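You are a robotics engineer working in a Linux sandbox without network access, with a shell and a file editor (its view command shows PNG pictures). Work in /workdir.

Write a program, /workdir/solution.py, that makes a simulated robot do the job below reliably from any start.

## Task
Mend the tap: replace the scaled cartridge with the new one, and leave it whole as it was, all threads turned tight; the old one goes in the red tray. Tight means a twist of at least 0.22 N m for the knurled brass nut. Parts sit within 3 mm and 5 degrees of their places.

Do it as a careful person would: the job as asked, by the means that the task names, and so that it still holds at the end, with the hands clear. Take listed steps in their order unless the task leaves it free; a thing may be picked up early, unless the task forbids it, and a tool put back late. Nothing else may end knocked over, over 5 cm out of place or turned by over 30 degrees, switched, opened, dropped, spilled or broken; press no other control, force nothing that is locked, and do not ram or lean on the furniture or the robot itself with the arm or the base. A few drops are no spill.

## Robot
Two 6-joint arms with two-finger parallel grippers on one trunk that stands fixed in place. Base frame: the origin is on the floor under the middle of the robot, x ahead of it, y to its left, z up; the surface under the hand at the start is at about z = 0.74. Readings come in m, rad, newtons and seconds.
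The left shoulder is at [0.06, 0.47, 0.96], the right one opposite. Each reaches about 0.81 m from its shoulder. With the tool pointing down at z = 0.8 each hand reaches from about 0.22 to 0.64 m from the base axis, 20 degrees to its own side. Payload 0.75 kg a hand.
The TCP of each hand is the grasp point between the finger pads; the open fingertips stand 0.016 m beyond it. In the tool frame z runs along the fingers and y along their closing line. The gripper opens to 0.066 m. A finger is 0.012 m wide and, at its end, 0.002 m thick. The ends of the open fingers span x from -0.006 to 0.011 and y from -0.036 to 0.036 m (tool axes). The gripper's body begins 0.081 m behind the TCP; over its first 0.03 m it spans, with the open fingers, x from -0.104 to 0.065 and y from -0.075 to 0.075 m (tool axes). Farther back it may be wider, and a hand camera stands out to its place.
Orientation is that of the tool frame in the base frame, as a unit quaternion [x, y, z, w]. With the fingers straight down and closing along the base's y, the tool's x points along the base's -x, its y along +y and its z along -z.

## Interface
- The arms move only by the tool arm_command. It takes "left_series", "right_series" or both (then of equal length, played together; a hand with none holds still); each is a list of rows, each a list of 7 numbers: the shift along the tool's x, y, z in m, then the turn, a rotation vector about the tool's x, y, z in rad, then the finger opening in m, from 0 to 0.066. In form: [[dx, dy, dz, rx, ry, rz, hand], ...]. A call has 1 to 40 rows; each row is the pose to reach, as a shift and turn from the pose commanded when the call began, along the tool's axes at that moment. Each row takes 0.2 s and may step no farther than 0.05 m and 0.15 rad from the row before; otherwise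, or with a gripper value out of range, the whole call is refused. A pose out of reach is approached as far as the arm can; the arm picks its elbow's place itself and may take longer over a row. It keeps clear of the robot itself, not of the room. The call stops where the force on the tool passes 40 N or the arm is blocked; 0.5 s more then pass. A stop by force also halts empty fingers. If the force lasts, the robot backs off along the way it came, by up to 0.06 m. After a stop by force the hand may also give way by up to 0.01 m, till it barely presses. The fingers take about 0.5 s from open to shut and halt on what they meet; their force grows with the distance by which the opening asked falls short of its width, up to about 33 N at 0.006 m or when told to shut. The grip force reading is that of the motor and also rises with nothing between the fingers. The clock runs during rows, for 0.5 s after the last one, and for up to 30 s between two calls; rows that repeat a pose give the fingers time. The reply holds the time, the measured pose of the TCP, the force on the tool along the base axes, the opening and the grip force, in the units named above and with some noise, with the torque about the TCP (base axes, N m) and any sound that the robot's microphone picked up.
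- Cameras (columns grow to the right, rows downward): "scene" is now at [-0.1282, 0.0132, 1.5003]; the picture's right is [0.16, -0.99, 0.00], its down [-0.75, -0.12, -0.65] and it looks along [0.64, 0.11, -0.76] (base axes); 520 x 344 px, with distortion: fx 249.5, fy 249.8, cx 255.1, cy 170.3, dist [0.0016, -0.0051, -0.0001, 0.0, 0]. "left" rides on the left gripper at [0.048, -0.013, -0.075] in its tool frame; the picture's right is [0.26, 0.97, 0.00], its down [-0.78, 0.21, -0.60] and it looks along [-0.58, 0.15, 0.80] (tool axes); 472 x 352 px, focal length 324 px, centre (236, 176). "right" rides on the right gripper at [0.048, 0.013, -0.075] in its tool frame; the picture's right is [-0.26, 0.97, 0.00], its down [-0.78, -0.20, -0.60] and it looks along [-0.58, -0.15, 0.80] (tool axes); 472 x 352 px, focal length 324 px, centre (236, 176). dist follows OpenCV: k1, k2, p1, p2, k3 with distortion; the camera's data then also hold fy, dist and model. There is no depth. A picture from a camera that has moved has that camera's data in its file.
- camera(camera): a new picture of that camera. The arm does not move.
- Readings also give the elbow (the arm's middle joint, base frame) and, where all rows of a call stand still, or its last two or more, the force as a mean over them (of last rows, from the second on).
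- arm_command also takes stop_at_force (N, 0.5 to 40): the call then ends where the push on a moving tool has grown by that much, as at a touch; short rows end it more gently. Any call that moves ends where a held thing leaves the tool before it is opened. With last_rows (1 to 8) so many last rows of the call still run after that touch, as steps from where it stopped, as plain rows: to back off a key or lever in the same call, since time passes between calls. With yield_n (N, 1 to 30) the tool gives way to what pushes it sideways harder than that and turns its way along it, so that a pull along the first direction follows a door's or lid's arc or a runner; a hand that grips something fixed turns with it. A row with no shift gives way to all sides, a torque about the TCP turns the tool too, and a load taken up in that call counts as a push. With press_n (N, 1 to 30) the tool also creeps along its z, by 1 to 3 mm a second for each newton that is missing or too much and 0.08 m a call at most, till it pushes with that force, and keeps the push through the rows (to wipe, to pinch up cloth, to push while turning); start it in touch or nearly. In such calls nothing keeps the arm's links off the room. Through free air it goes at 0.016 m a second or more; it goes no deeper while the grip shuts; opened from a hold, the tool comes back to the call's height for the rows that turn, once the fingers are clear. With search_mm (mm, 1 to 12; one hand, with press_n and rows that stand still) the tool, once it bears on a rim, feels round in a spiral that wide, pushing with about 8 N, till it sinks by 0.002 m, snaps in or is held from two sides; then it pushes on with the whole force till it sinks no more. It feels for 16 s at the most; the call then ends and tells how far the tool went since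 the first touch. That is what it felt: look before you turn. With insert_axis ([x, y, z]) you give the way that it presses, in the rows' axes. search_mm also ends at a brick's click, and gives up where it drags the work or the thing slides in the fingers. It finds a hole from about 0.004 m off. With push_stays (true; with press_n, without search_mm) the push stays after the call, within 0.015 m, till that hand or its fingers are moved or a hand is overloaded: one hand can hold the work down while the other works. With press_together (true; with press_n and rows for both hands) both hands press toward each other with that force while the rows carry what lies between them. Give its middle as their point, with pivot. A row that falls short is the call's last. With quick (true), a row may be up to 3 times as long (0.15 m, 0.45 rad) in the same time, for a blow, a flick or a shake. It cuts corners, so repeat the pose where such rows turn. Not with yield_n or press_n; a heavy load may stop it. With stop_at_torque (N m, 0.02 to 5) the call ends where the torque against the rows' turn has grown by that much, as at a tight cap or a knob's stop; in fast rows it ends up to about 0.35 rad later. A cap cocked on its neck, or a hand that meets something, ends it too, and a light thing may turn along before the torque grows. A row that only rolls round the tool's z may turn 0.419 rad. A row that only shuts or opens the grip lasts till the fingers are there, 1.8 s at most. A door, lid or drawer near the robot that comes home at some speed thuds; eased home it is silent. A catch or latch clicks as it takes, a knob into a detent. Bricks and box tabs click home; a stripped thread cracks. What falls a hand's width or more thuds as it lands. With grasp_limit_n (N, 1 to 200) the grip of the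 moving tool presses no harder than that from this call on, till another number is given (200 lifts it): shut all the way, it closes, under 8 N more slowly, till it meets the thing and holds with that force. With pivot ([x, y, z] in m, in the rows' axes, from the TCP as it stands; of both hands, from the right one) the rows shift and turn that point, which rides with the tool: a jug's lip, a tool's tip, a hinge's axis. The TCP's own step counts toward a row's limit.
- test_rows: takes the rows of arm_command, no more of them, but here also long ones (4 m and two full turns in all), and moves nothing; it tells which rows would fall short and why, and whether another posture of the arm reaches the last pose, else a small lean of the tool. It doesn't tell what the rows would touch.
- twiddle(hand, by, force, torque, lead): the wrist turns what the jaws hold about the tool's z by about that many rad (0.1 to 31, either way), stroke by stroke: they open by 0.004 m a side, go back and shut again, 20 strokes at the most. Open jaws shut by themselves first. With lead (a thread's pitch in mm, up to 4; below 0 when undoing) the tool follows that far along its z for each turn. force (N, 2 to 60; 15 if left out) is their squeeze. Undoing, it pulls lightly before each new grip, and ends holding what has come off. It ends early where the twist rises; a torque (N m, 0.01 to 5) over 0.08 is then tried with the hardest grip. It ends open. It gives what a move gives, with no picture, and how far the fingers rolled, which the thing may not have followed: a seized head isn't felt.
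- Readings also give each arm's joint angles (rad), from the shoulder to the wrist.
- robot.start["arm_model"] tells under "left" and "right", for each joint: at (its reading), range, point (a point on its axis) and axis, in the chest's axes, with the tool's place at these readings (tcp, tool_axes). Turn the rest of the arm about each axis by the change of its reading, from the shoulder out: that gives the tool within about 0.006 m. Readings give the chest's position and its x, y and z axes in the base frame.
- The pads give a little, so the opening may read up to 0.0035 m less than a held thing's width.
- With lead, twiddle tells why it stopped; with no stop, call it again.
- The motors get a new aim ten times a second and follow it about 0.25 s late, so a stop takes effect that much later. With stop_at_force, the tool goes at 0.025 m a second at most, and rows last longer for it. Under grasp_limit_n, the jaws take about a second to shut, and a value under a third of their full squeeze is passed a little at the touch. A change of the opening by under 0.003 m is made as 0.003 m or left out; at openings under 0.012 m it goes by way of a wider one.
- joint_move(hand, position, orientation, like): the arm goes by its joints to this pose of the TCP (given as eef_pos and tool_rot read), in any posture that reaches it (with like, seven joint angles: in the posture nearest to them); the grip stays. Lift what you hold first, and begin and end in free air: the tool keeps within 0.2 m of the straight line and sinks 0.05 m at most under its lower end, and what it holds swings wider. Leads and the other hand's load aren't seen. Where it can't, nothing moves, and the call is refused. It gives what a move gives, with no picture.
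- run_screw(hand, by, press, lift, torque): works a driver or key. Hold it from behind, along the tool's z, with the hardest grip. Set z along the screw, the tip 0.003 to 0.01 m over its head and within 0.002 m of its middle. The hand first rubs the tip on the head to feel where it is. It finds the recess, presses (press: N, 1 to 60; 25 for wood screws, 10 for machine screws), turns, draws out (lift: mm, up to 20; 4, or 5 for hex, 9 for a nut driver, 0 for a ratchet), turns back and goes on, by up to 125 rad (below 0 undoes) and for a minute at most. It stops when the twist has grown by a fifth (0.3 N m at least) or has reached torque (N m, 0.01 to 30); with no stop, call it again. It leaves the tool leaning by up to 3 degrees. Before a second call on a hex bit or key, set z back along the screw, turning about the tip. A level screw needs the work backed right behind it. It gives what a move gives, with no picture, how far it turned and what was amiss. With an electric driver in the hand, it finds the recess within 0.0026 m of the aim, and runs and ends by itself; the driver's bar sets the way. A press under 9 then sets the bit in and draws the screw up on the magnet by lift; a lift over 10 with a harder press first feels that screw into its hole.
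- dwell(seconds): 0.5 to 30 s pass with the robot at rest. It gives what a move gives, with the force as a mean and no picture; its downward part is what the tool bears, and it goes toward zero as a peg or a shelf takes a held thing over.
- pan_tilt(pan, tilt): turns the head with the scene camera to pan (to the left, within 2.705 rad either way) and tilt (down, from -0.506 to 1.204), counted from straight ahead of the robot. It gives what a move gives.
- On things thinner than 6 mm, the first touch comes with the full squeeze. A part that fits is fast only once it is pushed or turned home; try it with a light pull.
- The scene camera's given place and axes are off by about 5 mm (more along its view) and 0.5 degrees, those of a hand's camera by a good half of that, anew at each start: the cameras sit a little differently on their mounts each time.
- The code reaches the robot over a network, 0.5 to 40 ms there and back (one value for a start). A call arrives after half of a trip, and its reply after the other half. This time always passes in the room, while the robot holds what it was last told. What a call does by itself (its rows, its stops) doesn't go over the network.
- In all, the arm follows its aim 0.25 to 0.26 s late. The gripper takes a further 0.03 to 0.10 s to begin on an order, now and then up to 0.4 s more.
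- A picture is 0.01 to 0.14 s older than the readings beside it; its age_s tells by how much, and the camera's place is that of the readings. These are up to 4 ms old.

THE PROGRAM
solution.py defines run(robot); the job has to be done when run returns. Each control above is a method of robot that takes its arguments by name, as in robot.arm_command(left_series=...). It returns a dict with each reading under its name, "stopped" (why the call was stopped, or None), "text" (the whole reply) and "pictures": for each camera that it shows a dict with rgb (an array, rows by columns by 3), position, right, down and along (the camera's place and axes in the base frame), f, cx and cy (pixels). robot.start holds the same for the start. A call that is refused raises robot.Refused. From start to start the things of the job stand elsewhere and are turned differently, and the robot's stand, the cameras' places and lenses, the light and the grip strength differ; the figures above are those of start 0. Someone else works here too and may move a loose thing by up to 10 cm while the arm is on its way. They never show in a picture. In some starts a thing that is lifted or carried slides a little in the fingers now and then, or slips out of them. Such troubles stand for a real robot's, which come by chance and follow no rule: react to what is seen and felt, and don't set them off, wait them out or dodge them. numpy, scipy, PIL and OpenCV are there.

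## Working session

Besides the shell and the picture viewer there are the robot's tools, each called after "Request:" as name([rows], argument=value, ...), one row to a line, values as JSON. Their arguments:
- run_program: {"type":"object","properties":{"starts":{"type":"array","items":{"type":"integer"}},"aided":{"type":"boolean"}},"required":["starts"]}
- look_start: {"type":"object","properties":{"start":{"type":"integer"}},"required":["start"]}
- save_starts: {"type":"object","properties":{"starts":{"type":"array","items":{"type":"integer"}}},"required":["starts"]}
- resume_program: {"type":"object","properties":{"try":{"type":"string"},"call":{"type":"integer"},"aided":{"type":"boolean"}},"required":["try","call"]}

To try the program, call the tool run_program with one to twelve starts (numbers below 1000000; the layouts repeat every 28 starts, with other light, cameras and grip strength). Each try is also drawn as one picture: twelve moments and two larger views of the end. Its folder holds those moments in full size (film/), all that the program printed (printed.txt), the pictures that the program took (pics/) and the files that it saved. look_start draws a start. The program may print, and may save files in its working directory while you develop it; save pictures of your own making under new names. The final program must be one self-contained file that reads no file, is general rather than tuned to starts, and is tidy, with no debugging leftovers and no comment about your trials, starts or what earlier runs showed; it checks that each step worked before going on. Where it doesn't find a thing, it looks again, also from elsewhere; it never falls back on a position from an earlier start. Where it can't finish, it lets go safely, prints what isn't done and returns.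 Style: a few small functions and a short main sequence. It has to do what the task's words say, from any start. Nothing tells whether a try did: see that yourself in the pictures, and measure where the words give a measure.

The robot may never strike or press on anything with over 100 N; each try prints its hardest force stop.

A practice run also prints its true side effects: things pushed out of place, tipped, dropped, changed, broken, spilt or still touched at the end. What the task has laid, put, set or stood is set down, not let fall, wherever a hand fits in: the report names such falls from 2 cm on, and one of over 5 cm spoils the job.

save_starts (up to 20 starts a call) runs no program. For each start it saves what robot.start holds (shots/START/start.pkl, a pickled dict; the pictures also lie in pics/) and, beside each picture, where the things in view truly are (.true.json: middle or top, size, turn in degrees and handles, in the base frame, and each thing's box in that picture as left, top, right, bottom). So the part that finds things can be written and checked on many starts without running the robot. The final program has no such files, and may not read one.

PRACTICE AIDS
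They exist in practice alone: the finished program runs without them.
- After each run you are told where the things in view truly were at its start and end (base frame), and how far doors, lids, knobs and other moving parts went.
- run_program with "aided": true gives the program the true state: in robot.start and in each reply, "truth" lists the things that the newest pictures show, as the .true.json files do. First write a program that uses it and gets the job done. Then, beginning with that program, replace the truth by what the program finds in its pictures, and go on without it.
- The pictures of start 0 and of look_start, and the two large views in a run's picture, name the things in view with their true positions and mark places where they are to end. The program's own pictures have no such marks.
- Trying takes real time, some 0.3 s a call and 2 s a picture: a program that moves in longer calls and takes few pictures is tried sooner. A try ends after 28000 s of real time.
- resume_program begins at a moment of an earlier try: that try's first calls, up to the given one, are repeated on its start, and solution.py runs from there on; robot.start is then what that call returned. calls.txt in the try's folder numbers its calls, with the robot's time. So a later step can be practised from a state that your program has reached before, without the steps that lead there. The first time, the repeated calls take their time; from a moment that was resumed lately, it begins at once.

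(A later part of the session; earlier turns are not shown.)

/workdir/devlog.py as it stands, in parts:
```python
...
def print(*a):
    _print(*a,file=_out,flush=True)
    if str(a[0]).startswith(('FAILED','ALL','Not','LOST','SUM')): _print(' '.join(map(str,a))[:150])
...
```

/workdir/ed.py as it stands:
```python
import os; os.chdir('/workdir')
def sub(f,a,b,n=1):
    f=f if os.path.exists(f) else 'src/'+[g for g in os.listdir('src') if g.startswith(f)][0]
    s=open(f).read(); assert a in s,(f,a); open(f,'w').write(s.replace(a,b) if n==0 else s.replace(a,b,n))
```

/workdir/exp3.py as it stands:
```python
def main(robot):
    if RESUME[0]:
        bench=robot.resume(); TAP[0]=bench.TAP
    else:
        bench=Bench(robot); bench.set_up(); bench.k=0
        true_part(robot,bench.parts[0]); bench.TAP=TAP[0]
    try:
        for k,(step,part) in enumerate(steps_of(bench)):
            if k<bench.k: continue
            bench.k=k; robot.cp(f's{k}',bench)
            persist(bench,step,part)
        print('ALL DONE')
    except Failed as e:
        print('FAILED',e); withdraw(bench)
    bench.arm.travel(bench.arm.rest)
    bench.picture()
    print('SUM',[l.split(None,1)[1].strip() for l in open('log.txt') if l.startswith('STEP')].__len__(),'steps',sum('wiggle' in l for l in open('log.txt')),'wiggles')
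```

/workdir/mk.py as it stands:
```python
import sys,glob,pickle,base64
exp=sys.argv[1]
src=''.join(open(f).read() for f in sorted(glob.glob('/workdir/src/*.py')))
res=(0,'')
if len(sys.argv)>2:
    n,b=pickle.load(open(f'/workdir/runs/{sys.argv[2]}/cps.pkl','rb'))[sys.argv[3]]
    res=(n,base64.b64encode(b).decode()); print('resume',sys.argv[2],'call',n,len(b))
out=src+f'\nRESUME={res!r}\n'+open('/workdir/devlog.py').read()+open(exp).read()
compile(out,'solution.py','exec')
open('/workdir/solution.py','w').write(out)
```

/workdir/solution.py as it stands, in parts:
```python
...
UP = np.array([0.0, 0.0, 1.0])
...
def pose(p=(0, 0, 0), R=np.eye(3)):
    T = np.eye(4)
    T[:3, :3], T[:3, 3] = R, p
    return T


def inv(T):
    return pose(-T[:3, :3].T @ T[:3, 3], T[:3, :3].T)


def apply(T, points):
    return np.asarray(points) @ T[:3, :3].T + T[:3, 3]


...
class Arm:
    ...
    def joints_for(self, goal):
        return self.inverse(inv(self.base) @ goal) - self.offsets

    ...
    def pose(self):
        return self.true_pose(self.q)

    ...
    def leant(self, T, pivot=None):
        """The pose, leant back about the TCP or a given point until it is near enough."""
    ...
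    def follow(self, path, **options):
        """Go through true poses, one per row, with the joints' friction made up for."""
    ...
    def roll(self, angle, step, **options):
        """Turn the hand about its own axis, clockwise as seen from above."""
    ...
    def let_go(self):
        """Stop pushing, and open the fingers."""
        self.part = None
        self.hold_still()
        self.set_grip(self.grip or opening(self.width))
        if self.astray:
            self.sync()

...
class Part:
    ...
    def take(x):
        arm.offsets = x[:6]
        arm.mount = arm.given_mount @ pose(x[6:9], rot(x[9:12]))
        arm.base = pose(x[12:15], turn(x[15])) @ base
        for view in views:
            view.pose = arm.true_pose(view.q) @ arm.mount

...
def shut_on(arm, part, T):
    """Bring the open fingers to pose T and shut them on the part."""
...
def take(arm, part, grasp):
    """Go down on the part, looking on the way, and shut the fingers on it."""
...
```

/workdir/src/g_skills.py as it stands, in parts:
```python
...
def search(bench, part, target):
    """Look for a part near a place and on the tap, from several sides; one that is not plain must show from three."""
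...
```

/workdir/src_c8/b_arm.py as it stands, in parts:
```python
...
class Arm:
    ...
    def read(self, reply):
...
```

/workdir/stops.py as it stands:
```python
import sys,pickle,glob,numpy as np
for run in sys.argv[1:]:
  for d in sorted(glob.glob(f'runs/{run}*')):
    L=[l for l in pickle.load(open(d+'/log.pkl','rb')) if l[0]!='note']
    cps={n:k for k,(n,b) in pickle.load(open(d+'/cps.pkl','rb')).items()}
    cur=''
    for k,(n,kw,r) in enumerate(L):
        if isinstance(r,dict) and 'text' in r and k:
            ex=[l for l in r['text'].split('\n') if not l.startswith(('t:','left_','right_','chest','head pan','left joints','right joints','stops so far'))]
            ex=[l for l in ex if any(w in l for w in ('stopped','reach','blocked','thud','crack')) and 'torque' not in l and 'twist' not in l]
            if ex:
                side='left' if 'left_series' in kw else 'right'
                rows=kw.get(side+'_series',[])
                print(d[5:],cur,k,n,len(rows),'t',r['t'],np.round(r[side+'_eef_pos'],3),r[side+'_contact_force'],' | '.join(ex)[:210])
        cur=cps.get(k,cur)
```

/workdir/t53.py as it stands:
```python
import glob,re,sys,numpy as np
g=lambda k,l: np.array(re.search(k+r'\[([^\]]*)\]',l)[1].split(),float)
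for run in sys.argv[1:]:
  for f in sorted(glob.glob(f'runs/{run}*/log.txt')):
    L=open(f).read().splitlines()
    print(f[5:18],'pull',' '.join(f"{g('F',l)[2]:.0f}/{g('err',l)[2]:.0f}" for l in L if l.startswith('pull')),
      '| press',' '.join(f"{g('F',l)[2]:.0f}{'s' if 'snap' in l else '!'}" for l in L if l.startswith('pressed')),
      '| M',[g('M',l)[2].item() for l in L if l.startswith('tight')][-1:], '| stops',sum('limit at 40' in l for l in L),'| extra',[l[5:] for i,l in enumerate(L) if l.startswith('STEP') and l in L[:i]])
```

Request:
run_program(starts=[3036,3040,3041,3042,3043,3044,3045,3046,3047,3048,3049,3054], aided=true)

```text
start 3036: the program ran to its end; ended at 659 s after 461 calls; force stops 0; side effects: none; picture: runs/046_start3036/film.png
truly, at the start (base frame, m): new cartridge middle [0.534, -0.191, 0.774], turned 7.0 degrees; chrome shroud middle [0.462, -0.22, 0.831], turned -90.0 degrees; tap lever middle [0.428, -0.22, 0.866], turned -90.0 degrees; red tray top [0.349, -0.022, 0.744], turned -104.0 degrees; red tray middle [0.349, -0.022, 0.752], turned -104.0 degrees; valve head middle [0.387, 0.26, 0.767], turned -90.0 degrees; valve head middle [0.467, 0.22, 0.767], turned -90.0 degrees; leaflet middle [0.694, -0.27, 0.873], turned -86.0 degrees; valve head middle [0.467, 0.3, 0.767], turned -90.0 degrees; thermometer middle [0.557, 0.23, 0.76], turned -90.0 degrees
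truly, at the end (base frame, m): chrome shroud middle [0.462, -0.22, 0.831], turned -91.0 degrees; tap lever middle [0.428, -0.22, 0.866], turned -91.0 degrees; scaled cartridge middle [0.349, -0.016, 0.778], turned -33.0 degrees; red tray top [0.349, -0.022, 0.744], turned -104.0 degrees; valve head middle [0.387, 0.26, 0.767], turned -90.0 degrees; valve head middle [0.467, 0.3, 0.767], turned -90.0 degrees; valve head middle [0.467, 0.22, 0.767], turned -90.0 degrees; air vent middle [0.557, 0.3, 0.783], turned -90.0 degrees
ALL DONE
SUM 10 steps 0 wiggles

start 3040: the program ran to its end; ended at 805 s after 532 calls; force stops 0; side effects: none; picture: runs/046_start3040/film.png
truly, at the start (base frame, m): new cartridge middle [0.311, -0.12, 0.774], turned 119.0 degrees; chrome shroud middle [0.412, 0.03, 0.831], turned -90.0 degrees; tap lever middle [0.378, 0.03, 0.866], turned -90.0 degrees; red tray top [0.322, 0.166, 0.744], turned -114.0 degrees; red tray middle [0.322, 0.166, 0.752], turned -114.0 degrees; leaflet middle [0.606, -0.061, 0.873], turned -97.0 degrees; valve head middle [0.417, 0.47, 0.767], turned -90.0 degrees; valve head middle [0.337, 0.51, 0.767], turned -90.0 degrees; thermometer middle [0.507, 0.48, 0.76], turned -90.0 degrees
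truly, at the end (base frame, m): chrome shroud middle [0.412, 0.03, 0.831], turned -90.0 degrees; tap lever middle [0.378, 0.03, 0.866], turned -90.0 degrees; scaled cartridge middle [0.316, 0.164, 0.778], turned -139.0 degrees; red tray top [0.322, 0.166, 0.744], turned -114.0 degrees; valve head middle [0.337, 0.51, 0.767], turned -90.0 degrees; valve head middle [0.417, 0.47, 0.767], turned -90.0 degrees; valve head middle [0.417, 0.55, 0.767], turned -90.0 degrees; air vent middle [0.507, 0.55, 0.783], turned -90.0 degrees; thermometer middle [0.507, 0.48, 0.76], turned -90.0 degrees; drilled block middle [0.507, 0.515, 0.751], turned -90.0 degrees; red tray middle [0.322, 0.166, 0.752], turned -114.0 degrees
truly, parts that move: element tester range dial turns from 0 (shut) to 150 (open) degrees: 0 at the start, 0 to 0 on the way, 0 at the end
ALL DONE
SUM 11 steps 0 wiggles

start 3041: the program ran to its end; ended at 727 s after 519 calls; force stops 0; side effects: none; picture: runs/046_start3041/film.png
truly, at the start (base frame, m): new cartridge middle [0.458, -0.158, 0.774], turned -126.0 degrees; chrome shroud middle [0.412, -0.02, 0.831], turned -90.0 degrees; tap lever middle [0.378, -0.02, 0.866], turned -90.0 degrees; red tray top [0.323, 0.131, 0.744], turned -83.0 degrees; red tray middle [0.323, 0.131, 0.752], turned -83.0 degrees; leaflet middle [0.654, -0.007, 0.873], turned -92.0 degrees; valve head middle [0.417, 0.42, 0.767], turned -90.0 degrees; valve head middle [0.337, 0.46, 0.767], turned -90.0 degrees; thermometer middle [0.507, 0.43, 0.76], turned -90.0 degrees
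truly, at the end (base frame, m): chrome shroud middle [0.412, -0.02, 0.831], turned -89.0 degrees; tap lever middle [0.378, -0.021, 0.866], turned -88.0 degrees; scaled cartridge middle [0.32, 0.129, 0.778], turned -20.0 degrees; red tray top [0.323, 0.131, 0.744], turned -83.0 degrees; valve head middle [0.337, 0.46, 0.767], turned -90.0 degrees; valve head middle [0.417, 0.42, 0.767], turned -90.0 degrees; valve head middle [0.417, 0.5, 0.767], turned -90.0 degrees; air vent middle [0.507, 0.5, 0.783], turned -90.0 degrees; thermometer middle [0.507, 0.43, 0.76], turned -90.0 degrees; drilled block middle [0.507, 0.465, 0.751], turned -90.0 degrees; red tray middle [0.323, 0.131, 0.752], turned -83.0 degrees
ALL DONE
SUM 11 steps 0 wiggles

start 3042: the program ran to its end; ended at 713 s after 478 calls; force stops 0; side effects: none; picture: runs/046_start3042/film.png
truly, at the start (base frame, m): new cartridge middle [0.29, 0.09, 0.774], turned -71.0 degrees; chrome shroud middle [0.412, 0.13, 0.831], turned -90.0 degrees; tap lever middle [0.378, 0.13, 0.866], turned -90.0 degrees; red tray top [0.321, 0.324, 0.744], turned -100.0 degrees; red tray middle [0.321, 0.324, 0.752], turned -100.0 degrees; leaflet middle [0.579, 0.143, 0.873], turned -90.0 degrees; valve head middle [0.417, 0.57, 0.767], turned -90.0 degrees; valve head middle [0.337, 0.61, 0.767], turned -90.0 degrees
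truly, at the end (base frame, m): chrome shroud middle [0.412, 0.13, 0.831], turned -90.0 degrees; tap lever middle [0.378, 0.13, 0.866], turned -91.0 degrees; scaled cartridge middle [0.315, 0.32, 0.778], turned -120.0 degrees; red tray top [0.321, 0.324, 0.744], turned -100.0 degrees; red tray middle [0.321, 0.324, 0.752], turned -100.0 degrees; valve head middle [0.337, 0.61, 0.767], turned -90.0 degrees; valve head middle [0.417, 0.57, 0.767], turned -90.0 degrees; valve head middle [0.417, 0.65, 0.767], turned -90.0 degrees; thermometer middle [0.507, 0.58, 0.76], turned -90.0 degrees; air vent middle [0.507, 0.65, 0.783], turned -90.0 degrees; drilled block middle [0.507, 0.615, 0.751], turned -90.0 degrees
LOST t341.0 p[-119.8  -39.6  111.5] tilt[ 0.1 -0.3] yaw18.4 F[ 1.5 -2.6  4.4] M[ 0.25  0.09 -0.03] w27.0 ff0.0
ALL DONE
SUM 11 steps 0 wiggles

start 3043: the program ran to its end; ended at 860 s after 607 calls; force stops 6, the hardest at 40 N; side effects: none; picture: runs/046_start3043/film.png
truly, at the start (base frame, m): new cartridge middle [0.367, 0.091, 0.774], turned 117.0 degrees; chrome shroud middle [0.462, 0.03, 0.831], turned -90.0 degrees; tap lever middle [0.428, 0.03, 0.866], turned -90.0 degrees; red tray top [0.446, 0.237, 0.744], turned -121.0 degrees; red tray middle [0.446, 0.237, 0.752], turned -121.0 degrees; leaflet middle [0.645, -0.004, 0.873], turned -92.0 degrees; valve head middle [0.467, 0.47, 0.767], turned -90.0 degrees; valve head middle [0.387, 0.51, 0.767], turned -90.0 degrees; thermometer middle [0.557, 0.48, 0.76], turned -90.0 degrees; valve head middle [0.467, 0.55, 0.767], turned -90.0 degrees; air vent middle [0.557, 0.55, 0.783], turned -90.0 degrees; drilled block middle [0.557, 0.515, 0.751], turned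 -90.0 degrees
truly, at the end (base frame, m): chrome shroud middle [0.462, 0.03, 0.831], turned -91.0 degrees; tap lever middle [0.428, 0.029, 0.866], turned -89.0 degrees; scaled cartridge middle [0.445, 0.233, 0.778], turned -121.0 degrees; red tray top [0.446, 0.237, 0.744], turned -121.0 degrees; valve head middle [0.387, 0.51, 0.767], turned -90.0 degrees; valve head middle [0.467, 0.47, 0.767], turned -90.0 degrees; valve head middle [0.467, 0.55, 0.767], turned -90.0 degrees; red tray middle [0.446, 0.237, 0.752], turned -121.0 degrees; air vent middle [0.557, 0.55, 0.783], turned -90.0 degrees; thermometer middle [0.557, 0.48, 0.76], turned -90.0 degrees; drilled block middle [0.557, 0.515, 0.751], turned -90.0 degrees
truly, parts that move: element tester range dial turns from 0 (shut) to 150 (open) degrees: 0 at the start, 0 to 0 on the way, 0 at the end
LOST t739.4 p[-23.2 361.2  75.2] tilt[-0.1 -8.4] yaw-88.1 F[-2.5  0.7 -1.7] M[-0.05 -0.16  0.03] w0.0 ff22.7 stopped in row 6 (left hand): the held th
ALL DONE
SUM 11 steps 1 wiggles

start 3044: the program ran to its end; ended at 689 s after 489 calls; force stops 0; side effects: none; picture: runs/046_start3044/film.png
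truly, at the start (base frame, m): new cartridge middle [0.389, -0.047, 0.774], turned -175.0 degrees; chrome shroud middle [0.512, 0.08, 0.831], turned -90.0 degrees; tap lever middle [0.478, 0.08, 0.866], turned -90.0 degrees; red tray top [0.491, 0.253, 0.744], turned -102.0 degrees; red tray middle [0.491, 0.253, 0.752], turned -102.0 degrees
truly, at the end (base frame, m): chrome shroud middle [0.512, 0.08, 0.831], turned -93.0 degrees; tap lever middle [0.478, 0.08, 0.866], turned -90.0 degrees; scaled cartridge middle [0.482, 0.25, 0.778], turned -118.0 degrees; red tray top [0.491, 0.253, 0.744], turned -102.0 degrees; valve head middle [0.437, 0.56, 0.767], turned -90.0 degrees; valve head middle [0.517, 0.52, 0.767], turned -90.0 degrees; valve head middle [0.517, 0.6, 0.767], turned -90.0 degrees; red tray middle [0.491, 0.253, 0.752], turned -102.0 degrees
ALL DONE
SUM 10 steps 0 wiggles

start 3045: the program ran to its end; ended at 776 s after 540 calls; force stops 0; side effects: none; picture: runs/046_start3045/film.png
truly, at the start (base frame, m): new cartridge middle [0.384, -0.175, 0.774], turned 7.0 degrees; chrome shroud middle [0.362, -0.02, 0.831], turned -90.0 degrees; tap lever middle [0.328, -0.02, 0.866], turned -90.0 degrees; red tray top [0.343, 0.209, 0.744], turned -102.0 degrees; red tray middle [0.343, 0.209, 0.752], turned -102.0 degrees; leaflet middle [0.566, 0.096, 0.873], turned -81.0 degrees; valve head middle [0.367, 0.42, 0.767], turned -90.0 degrees; thermometer middle [0.457, 0.43, 0.76], turned -90.0 degrees; valve head middle [0.287, 0.46, 0.767], turned -90.0 degrees
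truly, at the end (base frame, m): chrome shroud middle [0.362, -0.02, 0.831], turned -88.0 degrees; tap lever middle [0.328, -0.02, 0.866], turned -90.0 degrees; scaled cartridge middle [0.341, 0.203, 0.778], turned -44.0 degrees; red tray top [0.343, 0.209, 0.744], turned -102.0 degrees; valve head middle [0.287, 0.46, 0.767], turned -90.0 degrees; valve head middle [0.367, 0.42, 0.767], turned -90.0 degrees; valve head middle [0.367, 0.5, 0.767], turned -90.0 degrees; air vent middle [0.457, 0.5, 0.783], turned -90.0 degrees; thermometer middle [0.457, 0.43, 0.76], turned -90.0 degrees; drilled block middle [0.457, 0.465, 0.751], turned -90.0 degrees; red tray middle [0.343, 0.209, 0.752], turned -102.0 degrees
LOST t409.6 p[  22.7 -153.   110.1] tilt[0.4 0.1] yaw96.9 F[2.7 2.3 4.1] M[-0.16  0.23 -0.03] w26.8 ff0.0
ALL DONE
SUM 12 steps 0 wiggles

start 3046: the program ran to its end; ended at 743 s after 501 calls; force stops 0; side effects: none; picture: runs/046_start3046/film.png
truly, at the start (base frame, m): new cartridge middle [0.515, -0.224, 0.774], turned 50.0 degrees; chrome shroud middle [0.462, -0.07, 0.831], turned -90.0 degrees; tap lever middle [0.428, -0.07, 0.866], turned -90.0 degrees; red tray top [0.364, 0.092, 0.744], turned -121.0 degrees; red tray middle [0.364, 0.092, 0.752], turned -121.0 degrees; leaflet middle [0.707, -0.136, 0.873], turned -89.0 degrees; valve head middle [0.467, 0.37, 0.767], turned -90.0 degrees; valve head middle [0.387, 0.41, 0.767], turned -90.0 degrees
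truly, at the end (base frame, m): chrome shroud middle [0.462, -0.07, 0.831], turned -90.0 degrees; tap lever middle [0.428, -0.069, 0.866], turned -91.0 degrees; scaled cartridge middle [0.354, 0.093, 0.778], turned -25.0 degrees; red tray top [0.364, 0.092, 0.744], turned -121.0 degrees; valve head middle [0.387, 0.41, 0.767], turned -90.0 degrees; valve head middle [0.467, 0.45, 0.767], turned -90.0 degrees; valve head middle [0.467, 0.37, 0.767], turned -90.0 degrees; air vent middle [0.557, 0.45, 0.783], turned -90.0 degrees; thermometer middle [0.557, 0.38, 0.76], turned -90.0 degrees; drilled block middle [0.557, 0.415, 0.751], turned -90.0 degrees
ALL DONE
SUM 10 steps 0 wiggles

start 3047: the program ran to its end; ended at 731 s after 511 calls; force stops 0; side effects: none; picture: runs/046_start3047/film.png
truly, at the start (base frame, m): new cartridge middle [0.328, -0.099, 0.774], turned 51.0 degrees; chrome shroud middle [0.412, -0.02, 0.831], turned -90.0 degrees; tap lever middle [0.378, -0.02, 0.866], turned -90.0 degrees; red tray top [0.343, 0.162, 0.744], turned -76.0 degrees; red tray middle [0.343, 0.162, 0.752], turned -76.0 degrees; leaflet middle [0.638, 0.075, 0.873], turned -96.0 degrees; valve head middle [0.417, 0.42, 0.767], turned -90.0 degrees; valve head middle [0.337, 0.46, 0.767], turned -90.0 degrees; thermometer middle [0.507, 0.43, 0.76], turned -90.0 degrees
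truly, at the end (base frame, m): chrome shroud middle [0.412, -0.02, 0.831], turned -91.0 degrees; tap lever middle [0.378, -0.02, 0.866], turned -89.0 degrees; scaled cartridge middle [0.332, 0.157, 0.778], turned -23.0 degrees; red tray top [0.343, 0.162, 0.744], turned -76.0 degrees; valve head middle [0.337, 0.46, 0.767], turned -90.0 degrees; valve head middle [0.417, 0.42, 0.767], turned -90.0 degrees; valve head middle [0.417, 0.5, 0.767], turned -90.0 degrees; air vent middle [0.507, 0.5, 0.783], turned -90.0 degrees; thermometer middle [0.507, 0.43, 0.76], turned -90.0 degrees; drilled block middle [0.507, 0.465, 0.751], turned -90.0 degrees; red tray middle [0.343, 0.162, 0.752], turned -76.0 degrees
ALL DONE
SUM 11 steps 0 wiggles

start 3048: the program ran to its end; ended at 733 s after 495 calls; force stops 0; side effects: none; picture: runs/046_start3048/film.png
truly, at the start (base frame, m): new cartridge middle [0.303, -0.13, 0.774], turned 53.0 degrees; chrome shroud middle [0.412, -0.07, 0.831], turned -90.0 degrees; tap lever middle [0.378, -0.07, 0.866], turned -90.0 degrees; red tray top [0.351, 0.16, 0.744], turned -78.0 degrees; red tray middle [0.351, 0.16, 0.752], turned -78.0 degrees; valve head middle [0.417, 0.37, 0.767], turned -90.0 degrees; leaflet middle [0.623, -0.15, 0.873], turned -82.0 degrees; valve head middle [0.337, 0.41, 0.767], turned -90.0 degrees; thermometer middle [0.507, 0.38, 0.76], turned -90.0 degrees
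truly, at the end (base frame, m): chrome shroud middle [0.412, -0.07, 0.831], turned -90.0 degrees; tap lever middle [0.378, -0.07, 0.866], turned -91.0 degrees; scaled cartridge middle [0.342, 0.158, 0.778], turned -113.0 degrees; red tray top [0.351, 0.16, 0.744], turned -78.0 degrees; valve head middle [0.337, 0.41, 0.767], turned -90.0 degrees; valve head middle [0.417, 0.45, 0.767], turned -90.0 degrees; valve head middle [0.417, 0.37, 0.767], turned -90.0 degrees; air vent middle [0.507, 0.45, 0.783], turned -90.0 degrees; thermometer middle [0.507, 0.38, 0.76], turned -90.0 degrees; drilled block middle [0.507, 0.415, 0.751], turned -90.0 degrees; red tray middle [0.351, 0.16, 0.752], turned -78.0 degrees
ALL DONE
SUM 11 steps 0 wiggles

start 3049: the program ran to its end; ended at 666 s after 465 calls; force stops 0; side effects: none; picture: runs/046_start3049/film.png
truly, at the start (base frame, m): new cartridge middle [0.294, 0.062, 0.774], turned -172.0 degrees; chrome shroud middle [0.412, 0.08, 0.831], turned -90.0 degrees; tap lever middle [0.378, 0.08, 0.866], turned -90.0 degrees; red tray top [0.457, 0.299, 0.744], turned -69.0 degrees; valve head middle [0.417, 0.52, 0.767], turned -90.0 degrees; thermometer middle [0.507, 0.53, 0.76], turned -90.0 degrees; red tray middle [0.457, 0.299, 0.752], turned -69.0 degrees; valve head middle [0.337, 0.56, 0.767], turned -90.0 degrees; air vent middle [0.507, 0.6, 0.783], turned -90.0 degrees; valve head middle [0.417, 0.6, 0.767], turned -90.0 degrees; drilled block middle [0.507, 0.565, 0.751], turned -90.0 degrees; leaflet middle [0.652, 0.138, 0.873], turned -94.0 degrees
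truly, at the end (base frame, m): chrome shroud middle [0.412, 0.08, 0.831], turned -90.0 degrees; tap lever middle [0.378, 0.08, 0.866], turned -91.0 degrees; scaled cartridge middle [0.449, 0.3, 0.778], turned -113.0 degrees; red tray top [0.457, 0.299, 0.744], turned -69.0 degrees; valve head middle [0.337, 0.56, 0.767], turned -90.0 degrees; valve head middle [0.417, 0.52, 0.767], turned -90.0 degrees; valve head middle [0.417, 0.6, 0.767], turned -90.0 degrees; thermometer middle [0.507, 0.53, 0.76], turned -90.0 degrees; red tray middle [0.457, 0.299, 0.752], turned -69.0 degrees; air vent middle [0.507, 0.6, 0.783], turned -90.0 degrees; drilled block middle [0.507, 0.565, 0.751], turned -90.0 degrees
ALL DONE
SUM 10 steps 0 wiggles

start 3054: the program ran to its end; ended at 838 s after 573 calls; force stops 0; side effects: none; picture: runs/046_start3054/film.png
truly, at the start (base frame, m): new cartridge middle [0.409, -0.223, 0.774], turned -29.0 degrees; chrome shroud middle [0.383, -0.129, 0.831], turned -135.0 degrees; tap lever middle [0.359, -0.105, 0.866], turned -135.0 degrees; red tray top [0.48, 0.034, 0.744], turned -120.0 degrees; leaflet middle [0.533, -0.314, 0.873], turned -136.0 degrees; red tray middle [0.48, 0.034, 0.752], turned -120.0 degrees
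truly, at the end (base frame, m): chrome shroud middle [0.383, -0.129, 0.831], turned -138.0 degrees; tap lever middle [0.359, -0.104, 0.866], turned -135.0 degrees; scaled cartridge middle [0.476, 0.032, 0.778], turned -129.0 degrees; red tray top [0.48, 0.034, 0.744], turned -120.0 degrees; leaflet middle [0.533, -0.314, 0.873], turned -136.0 degrees
truly, parts that move: element tester range dial turns from 0 (shut) to 150 (open) degrees: 0 at the start, 0 to 0 on the way, 0 at the end
LOST t447.4 p[-84.1 -82.7 159.6] tilt[ 0.2 -0.3] yaw-133.6 F[-1.2  2.   1.2] M[-0.08 -0.04  0.02] w0.0 ff23.2 heard: thud stopped in row 16 (right han
LOST t473.1 p[-140.3  -36.3   25.5] tilt[ 0.3 -0.4] yaw69.1 F[ 1.9 -2.7  3.9] M[-0.28 -0.07 -0.04] w65.7 ff0.1
LOST t678.6 p[-145.    50.    70.8] tilt[-0.1 -0.3] yaw141.2 F[-2.4  7.4  1.5] M[-0.24 -0.14  0.03] w0.0 ff17.5 stopped in row 4 (right hand): the hel
ALL DONE
SUM 14 steps 0 wiggles
```

```bash
cd /workdir && export OMP_NUM_THREADS=1 && python3 stops.py 046 | cut -c1-130; python3 t53.py 046 | cut -c1-220; grep -n "STEP\|stopp" runs/046_start3043/log.txt | cut -c1-150
```

```text
046_start3043 s2 120 arm_command 26 t 174.3 [0.462 0.032 0.851] [4.4, -5.6, 0.2] stopped in row 8 (left hand): the force on the to
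046_start3043 s3 228 arm_command 13 t 323.6 [0.458 0.031 0.882] [-15.0, 19.3, -6.9] stopped in row 5 (left hand): the force on the
046_start3043 s3 229 arm_command 13 t 324.8 [0.46  0.028 0.887] [-15.3, 18.4, -7.6] stopped in row 4 (left hand): the force on the
046_start3043 s6 361 arm_command 40 t 503.4 [0.458 0.03  0.849] [8.6, -9.5, 6.6] stopped in row 23 (left hand): the force on the t
046_start3043 s6 390 arm_command 40 t 538.0 [0.457 0.031 0.842] [9.1, -9.2, 6.0] stopped in row 23 (left hand): the force on the t
046_start3043 s6 412 arm_command 3 t 557.5 [0.457 0.033 0.841] [11.5, -11.9, 1.4] stopped in row 1 (left hand): the force on the t
046_start3043 s8 525 arm_command 17 t 739.4 [0.438 0.392 0.818] [-2.5, 0.7, -1.7] stopped in row 6 (left hand): the held thing lef
046_start3054 s5 317 arm_command 16 t 447.4 [ 0.263 -0.124  0.905] [0.6, 2.3, 1.2] heard: thud | stopped in row 16 (right hand): t
046_start3054 s7 448 arm_command 16 t 678.6 [0.314 0.013 0.816] [3.6, 6.9, 1.5] stopped in row 4 (right hand): the held thing left
046_start3036 pull -14/0 -16/0 -14/0 -13/-0 -6/9 | press 20s 22s | M [0.47] | stops 0 | extra []
046_start3040 pull -19/2 -15/2 -18/2 -14/2 -8/7 | press 13s 26s | M [0.49] | stops 0 | extra ['put_on new cartridge']
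046_start3041 pull -16/0 -16/1 -18/4 -13/1 -8/10 | press 20s 25s | M [0.51] | stops 0 | extra ['put_on new cartridge']
046_start3042 pull -17/1 -18/0 -17/0 -18/1 -8/10 | press 24s 24s | M [0.43] | stops 0 | extra ['put_on new cartridge']
046_start3043 pull -16/1 -20/1 -18/1 -17/1 -16/0 -6/20 | press 25s 27s | M [0.52] | stops 5 | extra ['snap_on lever']
046_start3044 pull -20/2 -12/1 -16/1 -13/0 -6/11 | press 17s 16s | M [0.43] | stops 0 | extra []
046_start3045 pull -17/0 -13/1 -14/0 -13/0 -2/8 | press 17s 21s | M [0.47] | stops 0 | extra ['discard old cartridge', 'put_on new cartridge']
046_start3046 pull -15/0 -19/1 -15/0 -13/0 -7/10 | press 22s 20s | M [0.45] | stops 0 | extra []
046_start3047 pull -18/0 -16/0 -14/2 -13/1 -1/9 | press 16s 11s | M [0.44] | stops 0 | extra ['discard old cartridge']
046_start3048 pull -21/0 -13/1 -20/0 -17/0 -6/9 | press 20s | M [0.43] | stops 0 | extra ['discard old cartridge']
046_start3049 pull -17/0 -13/0 -17/1 -15/0 -7/10 | press 22s | M [0.46] | stops 0 | extra []
046_start3054 pull -17/0 -13/0 -13/0 -16/0 -7/10 | press 24s 25s | M [0.43] | stops 0 | extra ['discard old cartridge', 'put_on nut', 'put_on nut', 'snap_on shroud']
3:STEP take_off lever
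25:STEP take_off shroud
45:STEP unscrew nut
70:stroke t174.3 p[  0.8   3.3 108.6] tilt[ 1.3 -1.3] yaw-109.6 F[ 4.4 -5.6  0.2] M[0.32 0.55 0.02] w45.9 ff29.3 stopped in row 8 (left hand): the for
125:STEP discard old cartridge
136:  slide 31 lift t323.6 p[ -3.1   1.6 139.4] tilt[10.3  0.4] yaw-0.8 F[-15.   19.3  -6.9] M[-0.3  -0.27  0.02] w8.2 ff29.2 err[-3.1  2.3 14.5] [ 0.
137:  slide 36 lift t324.8 p[ -1.5  -1.2 144.4] tilt[10.   0.5] yaw-1.2 F[-15.3  18.4  -7.6] M[-0.31 -0.38 -0.05] w7.8 ff28.6 err[-1.5 -0.5 19.6] [ 0.
150:STEP put_on new cartridge
185:STEP put_on nut
212:STEP tighten nut
224:stroke t503.4 p[ -4.1   1.5 106.6] tilt[ 0.5 -0.8] yaw-20.1 F[ 8.6 -9.5  6.6] M[-0.06 -0.24 -0.06] w45.3 ff27.0 err[-4.7  2.5  5. ] [   2.7   -2. 
248:stroke t538.0 p[ -4.8   2.  100. ] tilt[ 0.5 -0.8] yaw-20.0 F[ 9.1 -9.2  6. ] M[-0.06 -0.24 -0.06] w45.1 ff27.4 err[-5.4  3.  -1.6] [   2.6   -2. 
281:stroke t640.8 p[ 0.3  1.  96.9] tilt[ 0.9 -1.2] yaw-114.3 F[ 13.2 -14.8   3.9] M[ 0.43  0.26 -0.44] w45.8 ff28.8 err[-0.3  2.  -4.6] [ -2.9   4.  
290:STEP snap_on shroud
335:STEP snap_on lever
344:LOST t739.4 p[-23.2 361.2  75.2] tilt[-0.1 -8.4] yaw-88.1 F[-2.5  0.7 -1.7] M[-0.05 -0.16  0.03] w0.0 ff22.7 stopped in row 6 (left hand): the hel
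346:STEP snap_on lever
394:STEP check_tray old cartridge
```

```bash
cd /workdir && sed -n '45,73p;212,225p;246,249p;268,289p' runs/046_start3043/log.txt | cut -c1-185
```

```text
STEP unscrew nut
   SEEN see nut 0.85 p[ 1.4 -0.1 73.7] yaw-0.0 tilt[-0.1 -0. ] moved[ 1.4 -0.1  0.2] TRUTHERR[ 1.4 -0.1  1.2] -0 truetilt 0 call 92
  slide 14 trim[ 0.4 -0.1] t139.3 p[  0.5   0.2 110.1] tilt[ 1.5 -1.8] yaw163.4 F[-13.1  14.4  -0.9] M[-0.12 -0.04  0.03] w65.9 ff0.1 err[-0.7  0.1 12.4] [-0.1  0.   0.1]
  slide 6 trim[-0.6  0.6] t140.2 p[  3.2  -1.2 104.9] tilt[ 1.9 -2.1] yaw163.4 F[-5.3  5.   2.8] M[0.12 0.2  0.02] w65.9 ff0.1 err[ 2.  -1.3  7.2] [-0.4 -0.3  0.1]
  slide 0 trim[-0.2  0.1] t141.2 p[ 0.5  1.  93.1] tilt[ 1.4 -1.2] yaw163.2 F[ 6.9 -6.5  3. ] M[0.22 0.27 0.  ] w65.9 ff0.1 err[-0.8  0.9 -4.6] [ 0.5  0.1 -0.1]
   SEEN see nut 0.79 p[ 1.2 -0.2 73. ] yaw0.0 tilt[ 0. -0.] moved[-0.2 -0.1 -0.8] TRUTHERR[ 1.2 -0.2  0.5] 0 truetilt 0 call 97
  slide 0 trim[-1.6  1.9] t142.4 p[  4.3  -3.9 105.4] tilt[ 2.3 -2.6] yaw163.4 F[ 9.2 -9.9 -1.1] M[ 0.23  0.14 -0.03] w65.9 ff0.0 err[ 3.3 -3.8  8.4] [-0.9 -0.7  0.1]
  slide 0 trim[-1.   1.5] t143.3 p[-0.1  0.7 97.6] tilt[ 1.4 -1.6] yaw163.0 F[-3.8  3.  -4.5] M[-0.27 -0.15  0.04] w65.9 ff0.1 err[-1.2  0.8  0.6] [ 0.1  0.2 -0.3]
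  slide 0 trim[-0.9  0.7] t144.2 p[ 0.7  1.6 95.1] tilt[ 1.4 -1.2] yaw163.4 F[-10.3  11.   -0.7] M[-0.15 -0.09 -0.03] w65.9 ff0.0 err[-0.4  1.6 -1.9] [0.4 0.2 0.1]
  slide 0 trim[-1.1  0.1] t145.3 p[ 1.4  1.1 96.4] tilt[ 1.2 -1.6] yaw163.6 F[ 6.9 -8.  -3.2] M[ 0.13  0.18 -0.01] w65.9 ff0.1 err[ 0.4  1.2 -0.5] [0.1 0.3 0.3]
shut t147.3 p[ 2.2 -0.5 99. ] tilt[ 1.5 -1.9] yaw163.6 F[-7.9  7.3  0.1] M[-0.18  0.02  0.02] w45.9 ff28.5
  slide 3 trim[0.1 0. ] t148.2 p[  2.   -0.6 100.4] tilt[ 1.5 -1.8] yaw163.5 F[-18.4  18.9 -15.5] M[-0.13 -0.32 -0.05] w46.2 ff29.2 err[-0.2 -0.1  1.4] [ 0.1 -0.  -0. ]
pull t148.2 p[  2.   -0.6 100.4] tilt[ 1.5 -1.8] yaw163.5 F[-18.4  18.9 -15.5] M[-0.13 -0.32 -0.05] w46.2 ff29.2 err[-0.2 -0.1  1.4] [ 0.1 -0.  -0. ]
back t149.1 p[  2.2  -0.6 100.9] tilt[ 1.6 -1.8] yaw163.5 F[ 16.9 -19.5   0.6] M[0.66 0.27 0.02] w45.8 ff28.4 err[ 0.  -0.1  1.9] [ 0.1 -0.1 -0. ]
break t151.0 p[  2.6   0.1 100.9] tilt[ 1.8 -1.8] yaw-179.7 F[ 10.3 -11.1  -0.5] M[ 0.31 -0.08 -0.1 ] w45.9 ff28.5
stroke t156.8 p[  0.   -1.2 101.8] tilt[ 1.3 -2.1] yaw100.9 F[ -5.2   4.5 -10.8] M[ 0.22  0.24 -0.09] w45.6 ff27.6
  slide 0 trim[-0.7  0.3] t163.8 p[ 2.5 -0.6 95.8] tilt[ 1.9 -1.8] yaw163.3 F[ 3.7 -3.6  4.9] M[0.19 0.25 0.02] w64.6 ff0.0 err[ 1.4 -0.5 -1.2] [-0.1 -0.4 -0. ]
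  slide 0 trim[-1.2  0.5] t164.7 p[  2.1  -0.6 104.1] tilt[ 1.7 -1.8] yaw163.3 F[-7.8  8.1 -3.1] M[-0.2  -0.24 -0.02] w64.6 ff0.1 err[ 1.1 -0.5  7.1] [-0.1 -0.2  0. ]
  slide 0 trim[-2.5  1.6] t165.6 p[  3.5  -2.2 105.8] tilt[ 2.1 -2.2] yaw163.3 F[ 15.8 -16.1   0.6] M[ 0.3   0.19 -0.02] w64.6 ff0.2 err[ 2.4 -2.2  8.8] [-0.5 -0.5 -0. ]
  slide 0 trim[-2.1  1.5] t166.5 p[ 0.4  0.2 98.9] tilt[ 1.4 -1.6] yaw163.2 F[-0.7  2.3 -4.2] M[-0.2  -0.29  0.06] w64.6 ff0.0 err[-0.7  0.3  2. ] [ 0.1  0.1 -0.1]
shut t168.5 p[  3.3  -0.7 106.5] tilt[ 2. -2.] yaw163.3 F[ 12.4 -14.7   8.2] M[0.7  0.13 0.01] w45.9 ff29.4
  slide 3 trim[ 0.3 -0.1] t169.4 p[  2.7  -0.5 107.9] tilt[ 1.8 -1.7] yaw163.2 F[-20.1  20.8 -19.5] M[-0.17 -0.33  0.02] w46.1 ff28.2 err[-0.6  0.2  1.4] [ 0.2  0.2 -0.1]
pull t169.4 p[  2.7  -0.5 107.9] tilt[ 1.8 -1.7] yaw163.2 F[-20.1  20.8 -19.5] M[-0.17 -0.33  0.02] w46.1 ff28.2 err[-0.6  0.2  1.4] [ 0.2  0.2 -0.1]
back t170.3 p[  3.   -0.6 107.8] tilt[ 2.1 -2. ] yaw163.2 F[ 18.3 -19.9   0.8] M[0.68 0.19 0.02] w45.9 ff28.8 err[-0.3  0.1  1.3] [-0.  -0.1 -0.1]
break t172.2 p[  2.9   0.5 107.7] tilt[ 2.3 -1.9] yaw180.0 F[ 15.2 -16.5  -2.2] M[ 0.64  0.25 -0.05] w45.9 ff28.8
stroke t174.3 p[  0.8   3.3 108.6] tilt[ 1.3 -1.3] yaw-109.6 F[ 4.4 -5.6  0.2] M[0.32 0.55 0.02] w45.9 ff29.3 stopped in row 8 (left hand): the force on the tool passed its limit at 40 
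  slide 0 trim[-0.3 -0.4] t179.8 p[ 1.7  0.7 98.2] tilt[ 1.5 -1.9] yaw163.4 F[ 4.8 -3.8  3.6] M[0.29 0.17 0.01] w65.0 ff0.1 err[0.6 0.7 1.2] [-0.2  0.   0.1]
shut t181.8 p[ 0.4  0.3 96.5] tilt[ 1.4 -2. ] yaw163.3 F[-2.2 -0.6  0.3] M[ 0.11 -0.26  0.05] w45.8 ff28.9
  slide 3 trim[ 0.4 -0. ] t182.8 p[-0.4  0.4 97.8] tilt[ 1.4 -1.8] yaw163.2 F[-16.4  16.6 -18.3] M[-0.2  -0.29  0.  ] w45.8 ff28.7 err[-0.7  0.1  1.3] [ 0.2  0.1 -0.1]
STEP tighten nut
   SEEN see nut 0.89 p[ 0.4 -0.9 78.8] yaw0.0 tilt[-0.   0.1] moved[ 0.4 -0.9  0.3] TRUTHERR[ 0.4 -0.9  1.3] 158 truetilt 0 call 348
  slide 14 trim[-0.3 -0.2] t488.0 p[  0.9  -0.4 114.5] tilt[ 1.6 -1.5] yaw101.3 F[-17.6  18.5  -2.3] M[-0.27 -0.18  0.  ] w64.6 ff0.0 err[ 0.7  0.3 11.7] [ 0.2 -0.   0. ]
  slide 6 trim[-0.4  0.4] t488.9 p[  0.3  -1.9 108.7] tilt[ 1.4 -2. ] yaw101.3 F[ 12.7 -13.1  -2.3] M[0.13 0.02 0.  ] w64.6 ff0.1 err[ 0.  -1.2  5.9] [-0.3  0.1  0. ]
  slide 0 trim[-1.   0.7] t489.8 p[  1.5  -1.2 106.6] tilt[ 1.9 -1.8] yaw101.3 F[ 7.2 -7.5 -2.6] M[ 0.03  0.15 -0.03] w64.6 ff0.1 err[ 1.2 -0.5  3.8] [-0.1 -0.3  0. ]
   SEEN see nut 0.84 p[ 0.8 -1.2 77.6] yaw0.1 tilt[-0.1  0.1] moved[ 0.4 -0.3 -1.2] TRUTHERR[ 0.8 -1.2  0.1] 158 truetilt 0 call 353
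  slide 0 trim[ 0.  -0.2] t491.0 p[ 0.5 -0.6 98.8] tilt[ 1.3 -1.5] yaw101.3 F[-15.4  17.2  -1.3] M[-0.1  -0.22 -0.02] w64.6 ff0.0 err[-0.1  0.3 -2.8] [ 0.2  0.3 -0.1]
  slide 0 trim[-0.9  0.7] t491.9 p[  2.4  -2.7 104.3] tilt[ 1.9 -2. ] yaw101.3 F[ 14.3 -14.7  -2.1] M[ 0.09  0.16 -0.05] w64.6 ff0.0 err[ 1.8 -1.7  2.7] [-0.3 -0.4 -0. ]
  slide 0 trim[-1.4  1. ] t492.8 p[  1.7  -1.7 106. ] tilt[ 1.9 -1.8] yaw101.3 F[-0.3 -0.8 -4.3] M[-0.26 -0.16 -0.02] w64.6 ff0.0 err[ 1.1 -0.7  4.4] [-0.1 -0.3 -0. ]
  slide 0 trim[-1.5  1.2] t493.7 p[  0.6  -1.2 104.2] tilt[ 1.7 -1.8] yaw101.2 F[ 19.  -21.1  -0.6] M[0.28 0.19 0.  ] w64.6 ff0.0 err[ 0.  -0.2  2.6] [-0.2 -0.2 -0.2]
shut t495.7 p[  0.5  -3.3 109.5] tilt[ 1.9 -2.2] yaw101.1 F[-16.5  18.3   0.1] M[-0.41  0.04  0.01] w46.1 ff28.8
press t496.4 p[  0.6  -3.4 109.3] tilt[ 1.9 -2.3] yaw101.1 F[-0.9  1.5 10. ] M[ 0.13  0.15 -0.01] w46.1 ff29.0 err[ 0.  -2.5  7.7] [-0.6 -0.4 -0.3]
stroke t503.4 p[ -4.1   1.5 106.6] tilt[ 0.5 -0.8] yaw-20.1 F[ 8.6 -9.5  6.6] M[-0.06 -0.24 -0.06] w45.3 ff27.0 err[-4.7  2.5  5. ] [   2.7   -2.  -121.4] stopped in row 23 (left hand):
tight t504.3 p[ -4.2   1.5 106.5] tilt[ 0.5 -0.8] yaw-20.1 F[ 13.3 -14.2   7.8] M[ 0.33  0.35 -0.01] w45.3 ff26.9
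shut t529.4 p[  0.6  -3.8 102.9] tilt[ 1.9 -2.4] yaw101.0 F[ 15.3 -18.2   5.7] M[0.24 0.5  0.03] w45.6 ff28.3
press t530.3 p[  0.7  -4.3 102.4] tilt[ 2.  -2.7] yaw101.0 F[  8.1 -10.6  13.5] M[0.27 0.33 0.01] w45.4 ff27.9 err[ 0.2 -3.3  0.8] [-1.  -0.5 -0.4]
stroke t538.0 p[ -4.8   2.  100. ] tilt[ 0.5 -0.8] yaw-20.0 F[ 9.1 -9.2  6. ] M[-0.06 -0.24 -0.06] w45.1 ff27.4 err[-5.4  3.  -1.6] [   2.6   -2.  -121.3] stopped in row 23 (left hand):
tight t539.0 p[ -5.2   2.2 100.1] tilt[ 0.6 -0.9] yaw-20.0 F[-11.   12.1   0.6] M[-0.29 -0.11  0.01] w45.1 ff27.4
tight t556.1 p[ -4.6   3.1 100.1] tilt[ 0.5 -0.8] yaw-32.5 F[ 7.  -6.8  2. ] M[0.12 0.48 0.08] w45.0 ff27.5
  slide 0 trim[0.2 0.1] t561.5 p[ 0.2 -1.1 99.3] tilt[ 1.4 -1.5] yaw101.0 F[-15.8  17.   -0.3] M[ 0.04  0.15 -0.03] w63.8 ff0.1 err[-0.4 -0.1 -0.3] [ 0.2  0.2 -0.3]
shut t563.6 p[  0.2  -1.2 100.9] tilt[ 1.3 -1.6] yaw101.0 F[ 7.1 -7.6  0. ] M[ 0.14  0.18 -0.05] w46.2 ff28.5
press t564.5 p[  0.5  -1.5 100.8] tilt[ 1.2 -1.4] yaw101.0 F[-0.2 -0.   8.6] M[ 0.31  0.35 -0.03] w46.2 ff28.8 err[-0.1 -0.5 -0.8] [ 0.3  0.3 -0.3]
stroke t584.8 p[ 1.9 -0.6 97.3] tilt[ 1.5 -1.6] yaw163.8 F[-0.5  1.5  2. ] M[-0.04  0.27  0.07] w45.8 ff28.1 err[ 1.3  0.4 -4.3] [-1.6  1.8 62.4]
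  slide 0 trim[-0.4 -0.2] t592.0 p[  1.4  -0.6 100.9] tilt[ 1.6 -1.7] yaw101.2 F[ 15.5 -17.1  -1.6] M[ 0.23  0.1  -0.01] w64.8 ff0.0 err[0.8 0.3 2.3] [-0.  -0.  -0.2]
  slide 0 trim[-0.4 -0. ] t592.9 p[ 0.7 -1.2 99.7] tilt[ 1.8 -1.9] yaw101.6 F[ 19.4 -19.3  -0.5] M[0.23 0.27 0.02] w64.8 ff0.0 err[ 0.1 -0.3  1.1] [-0.2 -0.3  0.2]
shut t594.9 p[ 0.2 -1.3 99.6] tilt[ 1.7 -1.8] yaw101.6 F[-19.4  19.9  -2.1] M[-0.32 -0.29  0.03] w46.4 ff29.2
press t595.6 p[ 0.5 -1.5 99.4] tilt[ 2.1 -2.2] yaw101.6 F[ 12.7 -12.4  12.7] M[ 0.21  0.56 -0.02] w46.6 ff28.9 err[-0.1 -0.5 -2.2] [-0.5 -0.6  0.2]
stroke t616.7 p[ 1.1 -0.2 95.6] tilt[ 1.7 -1.8] yaw164.2 F[-9.1  9.7  8.1] M[-0.17 -0.2   0.08] w46.4 ff29.1 err[ 0.6  0.7 -6. ] [-1.9  1.8 62.8]
  slide 0 trim[-0.3 -0.2] t624.0 p[ 1.1 -0.5 97.2] tilt[ 1.4 -1.6] yaw101.5 F[-16.3  18.5  -1.2] M[-0.29 -0.17  0.05] w65.4 ff0.0 err[ 0.5  0.5 -0.4] [0.1 0.1 0.1]
shut t626.0 p[ 0.6 -1.6 99.7] tilt[ 1.4 -1.7] yaw101.4 F[-8.   6.8 -0.2] M[-0.1   0.01  0.02] w45.8 ff29.0
press t626.7 p[ 0.7 -1.7 99.5] tilt[ 1.6 -1.9] yaw101.4 F[ 12.8 -14.3  12.7] M[0.35 0.47 0.01] w45.9 ff28.7 err[ 0.1 -0.8 -2.1] [-0.2 -0.1  0.1]
stroke t640.8 p[ 0.3  1.  96.9] tilt[ 0.9 -1.2] yaw-114.3 F[ 13.2 -14.8   3.9] M[ 0.43  0.26 -0.44] w45.8 ff28.8 err[-0.3  2.  -4.6] [ -2.9   4.  144.3] stopped in row 26 (left hand): t
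tight t641.7 p[ 0.3  1.  96.9] tilt[ 0.9 -1.3] yaw-114.1 F[ 14.2 -14.9   3.8] M[ 0.49  0.37 -0.32] w45.8 ff28.6
tight t642.6 p[ 0.2  1.1 97. ] tilt[ 0.9 -1.2] yaw-114.1 F[-9.7 11.   1.1] M[-0.41 -0.33 -0.13] w45.8 ff28.3
tight t643.5 p[ 0.4  1.1 96.9] tilt[ 1.  -1.3] yaw-114.1 F[ 17.5 -18.9   5.3] M[ 0.55  0.52 -0.04] w45.8 ff28.8
tight t644.4 p[ 0.2  1.1 97. ] tilt[ 0.9 -1.3] yaw-114.1 F[-16.5  18.   -1. ] M[-0.4  -0.24  0.26] w45.8 ff28.4
tight t645.3 p[ 0.3  1.  97. ] tilt[ 0.8 -1.2] yaw-114.1 F[ 10.2 -10.    0.8] M[0.33 0.75 0.35] w45.8 ff28.9
tight t646.2 p[ 0.2  1.1 97. ] tilt[ 0.9 -1.2] yaw-114.2 F[-9.5  7.8  0.7] M[-0.03  0.36  0.52] w45.8 ff28.9
   SEEN see nut 0.81 p[ 0.1  1.3 74. ] yaw0.0 tilt[-0.1  0.1] moved[0.1 1.3 0.5] TRUTHERR[0.1 1.3 1.5] 158 truetilt 0 call 452
CP s7 453
```

```bash
cd /workdir && cat > t64.py <<'E'
import glob,re,numpy as np
rows=[]
for f in sorted(glob.glob('runs/04[2456]_start*/log.txt')):
    L=open(f).read().splitlines()
    for i,l in enumerate(L):
        if l.startswith('press t'):
            e=np.array(re.search(r'err\[([^\]]*)\]',l).group(1).split(),float); y=np.radians(float(re.search(r'yaw(\S+)',l).group(1)))
            rows.append((abs(e[0]*np.cos(y)+e[1]*np.sin(y)),e[2],'force on' in L[i+1]))
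r=np.array(rows); print(len(r),np.percentile(r[:,0],[50,80,90,95,98,100]).round(1)); print(r[r[:,2]>0].round(1)); print(r[r[:,0]>1.6].round(1))
E
python3 t64.py
```

```text
160 [0.8 1.4 2.  2.6 3.2 4.3]
[[2.9 2.5 1. ]
 [4.3 5.5 1. ]
 [2.5 7.7 1. ]
 [3.3 0.8 1. ]]
[[ 2.2 -0.   0. ]
 [ 1.8  4.5  0. ]
 [ 2.9  2.5  1. ]
 [ 3.7 -0.7  0. ]
 [ 2.7 -5.8  0. ]
 [ 2.2  4.4  0. ]
 [ 2.2  0.2  0. ]
 [ 2.9  1.7  0. ]
 [ 2.7  4.3  0. ]
 [ 2.  -0.3  0. ]
 [ 2.  -0.6  0. ]
 [ 4.3  5.5  1. ]
 [ 1.8 -0.4  0. ]
 [ 1.9 -2.1  0. ]
 [ 1.7  2.1  0. ]
 [ 2.3  2.2  0. ]
 [ 2.4  2.5  0. ]
 [ 2.6  1.   0. ]
 [ 2.4 -1.1  0. ]
 [ 1.8  3.5  0. ]
 [ 1.8 -1.1  0. ]
 [ 2.5  7.7  1. ]
 [ 3.3  0.8  1. ]
 [ 1.9  1.2  0. ]
 [ 2.   1.1  0. ]
 [ 1.6 -0.3  0. ]
 [ 3.9 -0.9  0. ]]
```

```bash
cd /workdir && export OMP_NUM_THREADS=1 && cat > p16.py <<'E'
from ed import sub
sub('g_','''    start, height, lead = arm.pose, 0, 0.009
''','''    start, height, lead, binds = arm.pose, 0, 0.009, False
''')
sub('g_','''if lead > 0.01 else arm.follow([T])
        gain = arm.pose[2, 3] - start[2, 3] - height
''','''if binds else arm.follow([T])
        risen = arm.pose[2, 3] - start[2, 3]
''')
sub('g_','''        height, lead = height + gain, min(lead + 0.004 * (gain < 0.003), 0.029)
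''','''        binds = risen < height + 0.003
        height, lead = risen, min(lead + 0.004 * binds, 0.029)
''')
sub('g_','''    return take(arm, nut, inv(nut.pose) @ arm.leant(T, apply(nut.pose, nut.grip * UP)))


def grip_again(arm, nut, T):
    arm.let_go()
    arm.roll(arm.joints_for(T)[5] - arm.aim[5], 0.3)
    shut_on(arm, nut, T)
''','''    T = take(arm, nut, inv(nut.pose) @ arm.leant(T, apply(nut.pose, nut.grip * UP)))
    if off_axis(arm, T):
        grip_again(arm, nut, T)
    return T


def off_axis(arm, T):
    """Whether the fingers have shut so far to the side of pose T that the hand would bind as it turns."""
    return abs((inv(T) @ arm.pose)[0, 3]) > 0.002


def grip_again(arm, nut, T):
    for _ in range(3):
        arm.let_go()
        arm.roll(arm.joints_for(T)[5] - arm.aim[5], 0.3)
        shut_on(arm, nut, T)
        if not off_axis(arm, T):
            break
''')
E
python3 p16.py && python3 mk.py exp3.py && python3 -c "import ast;ast.parse(open('solution.py').read())"
```

```text
(no output)
```

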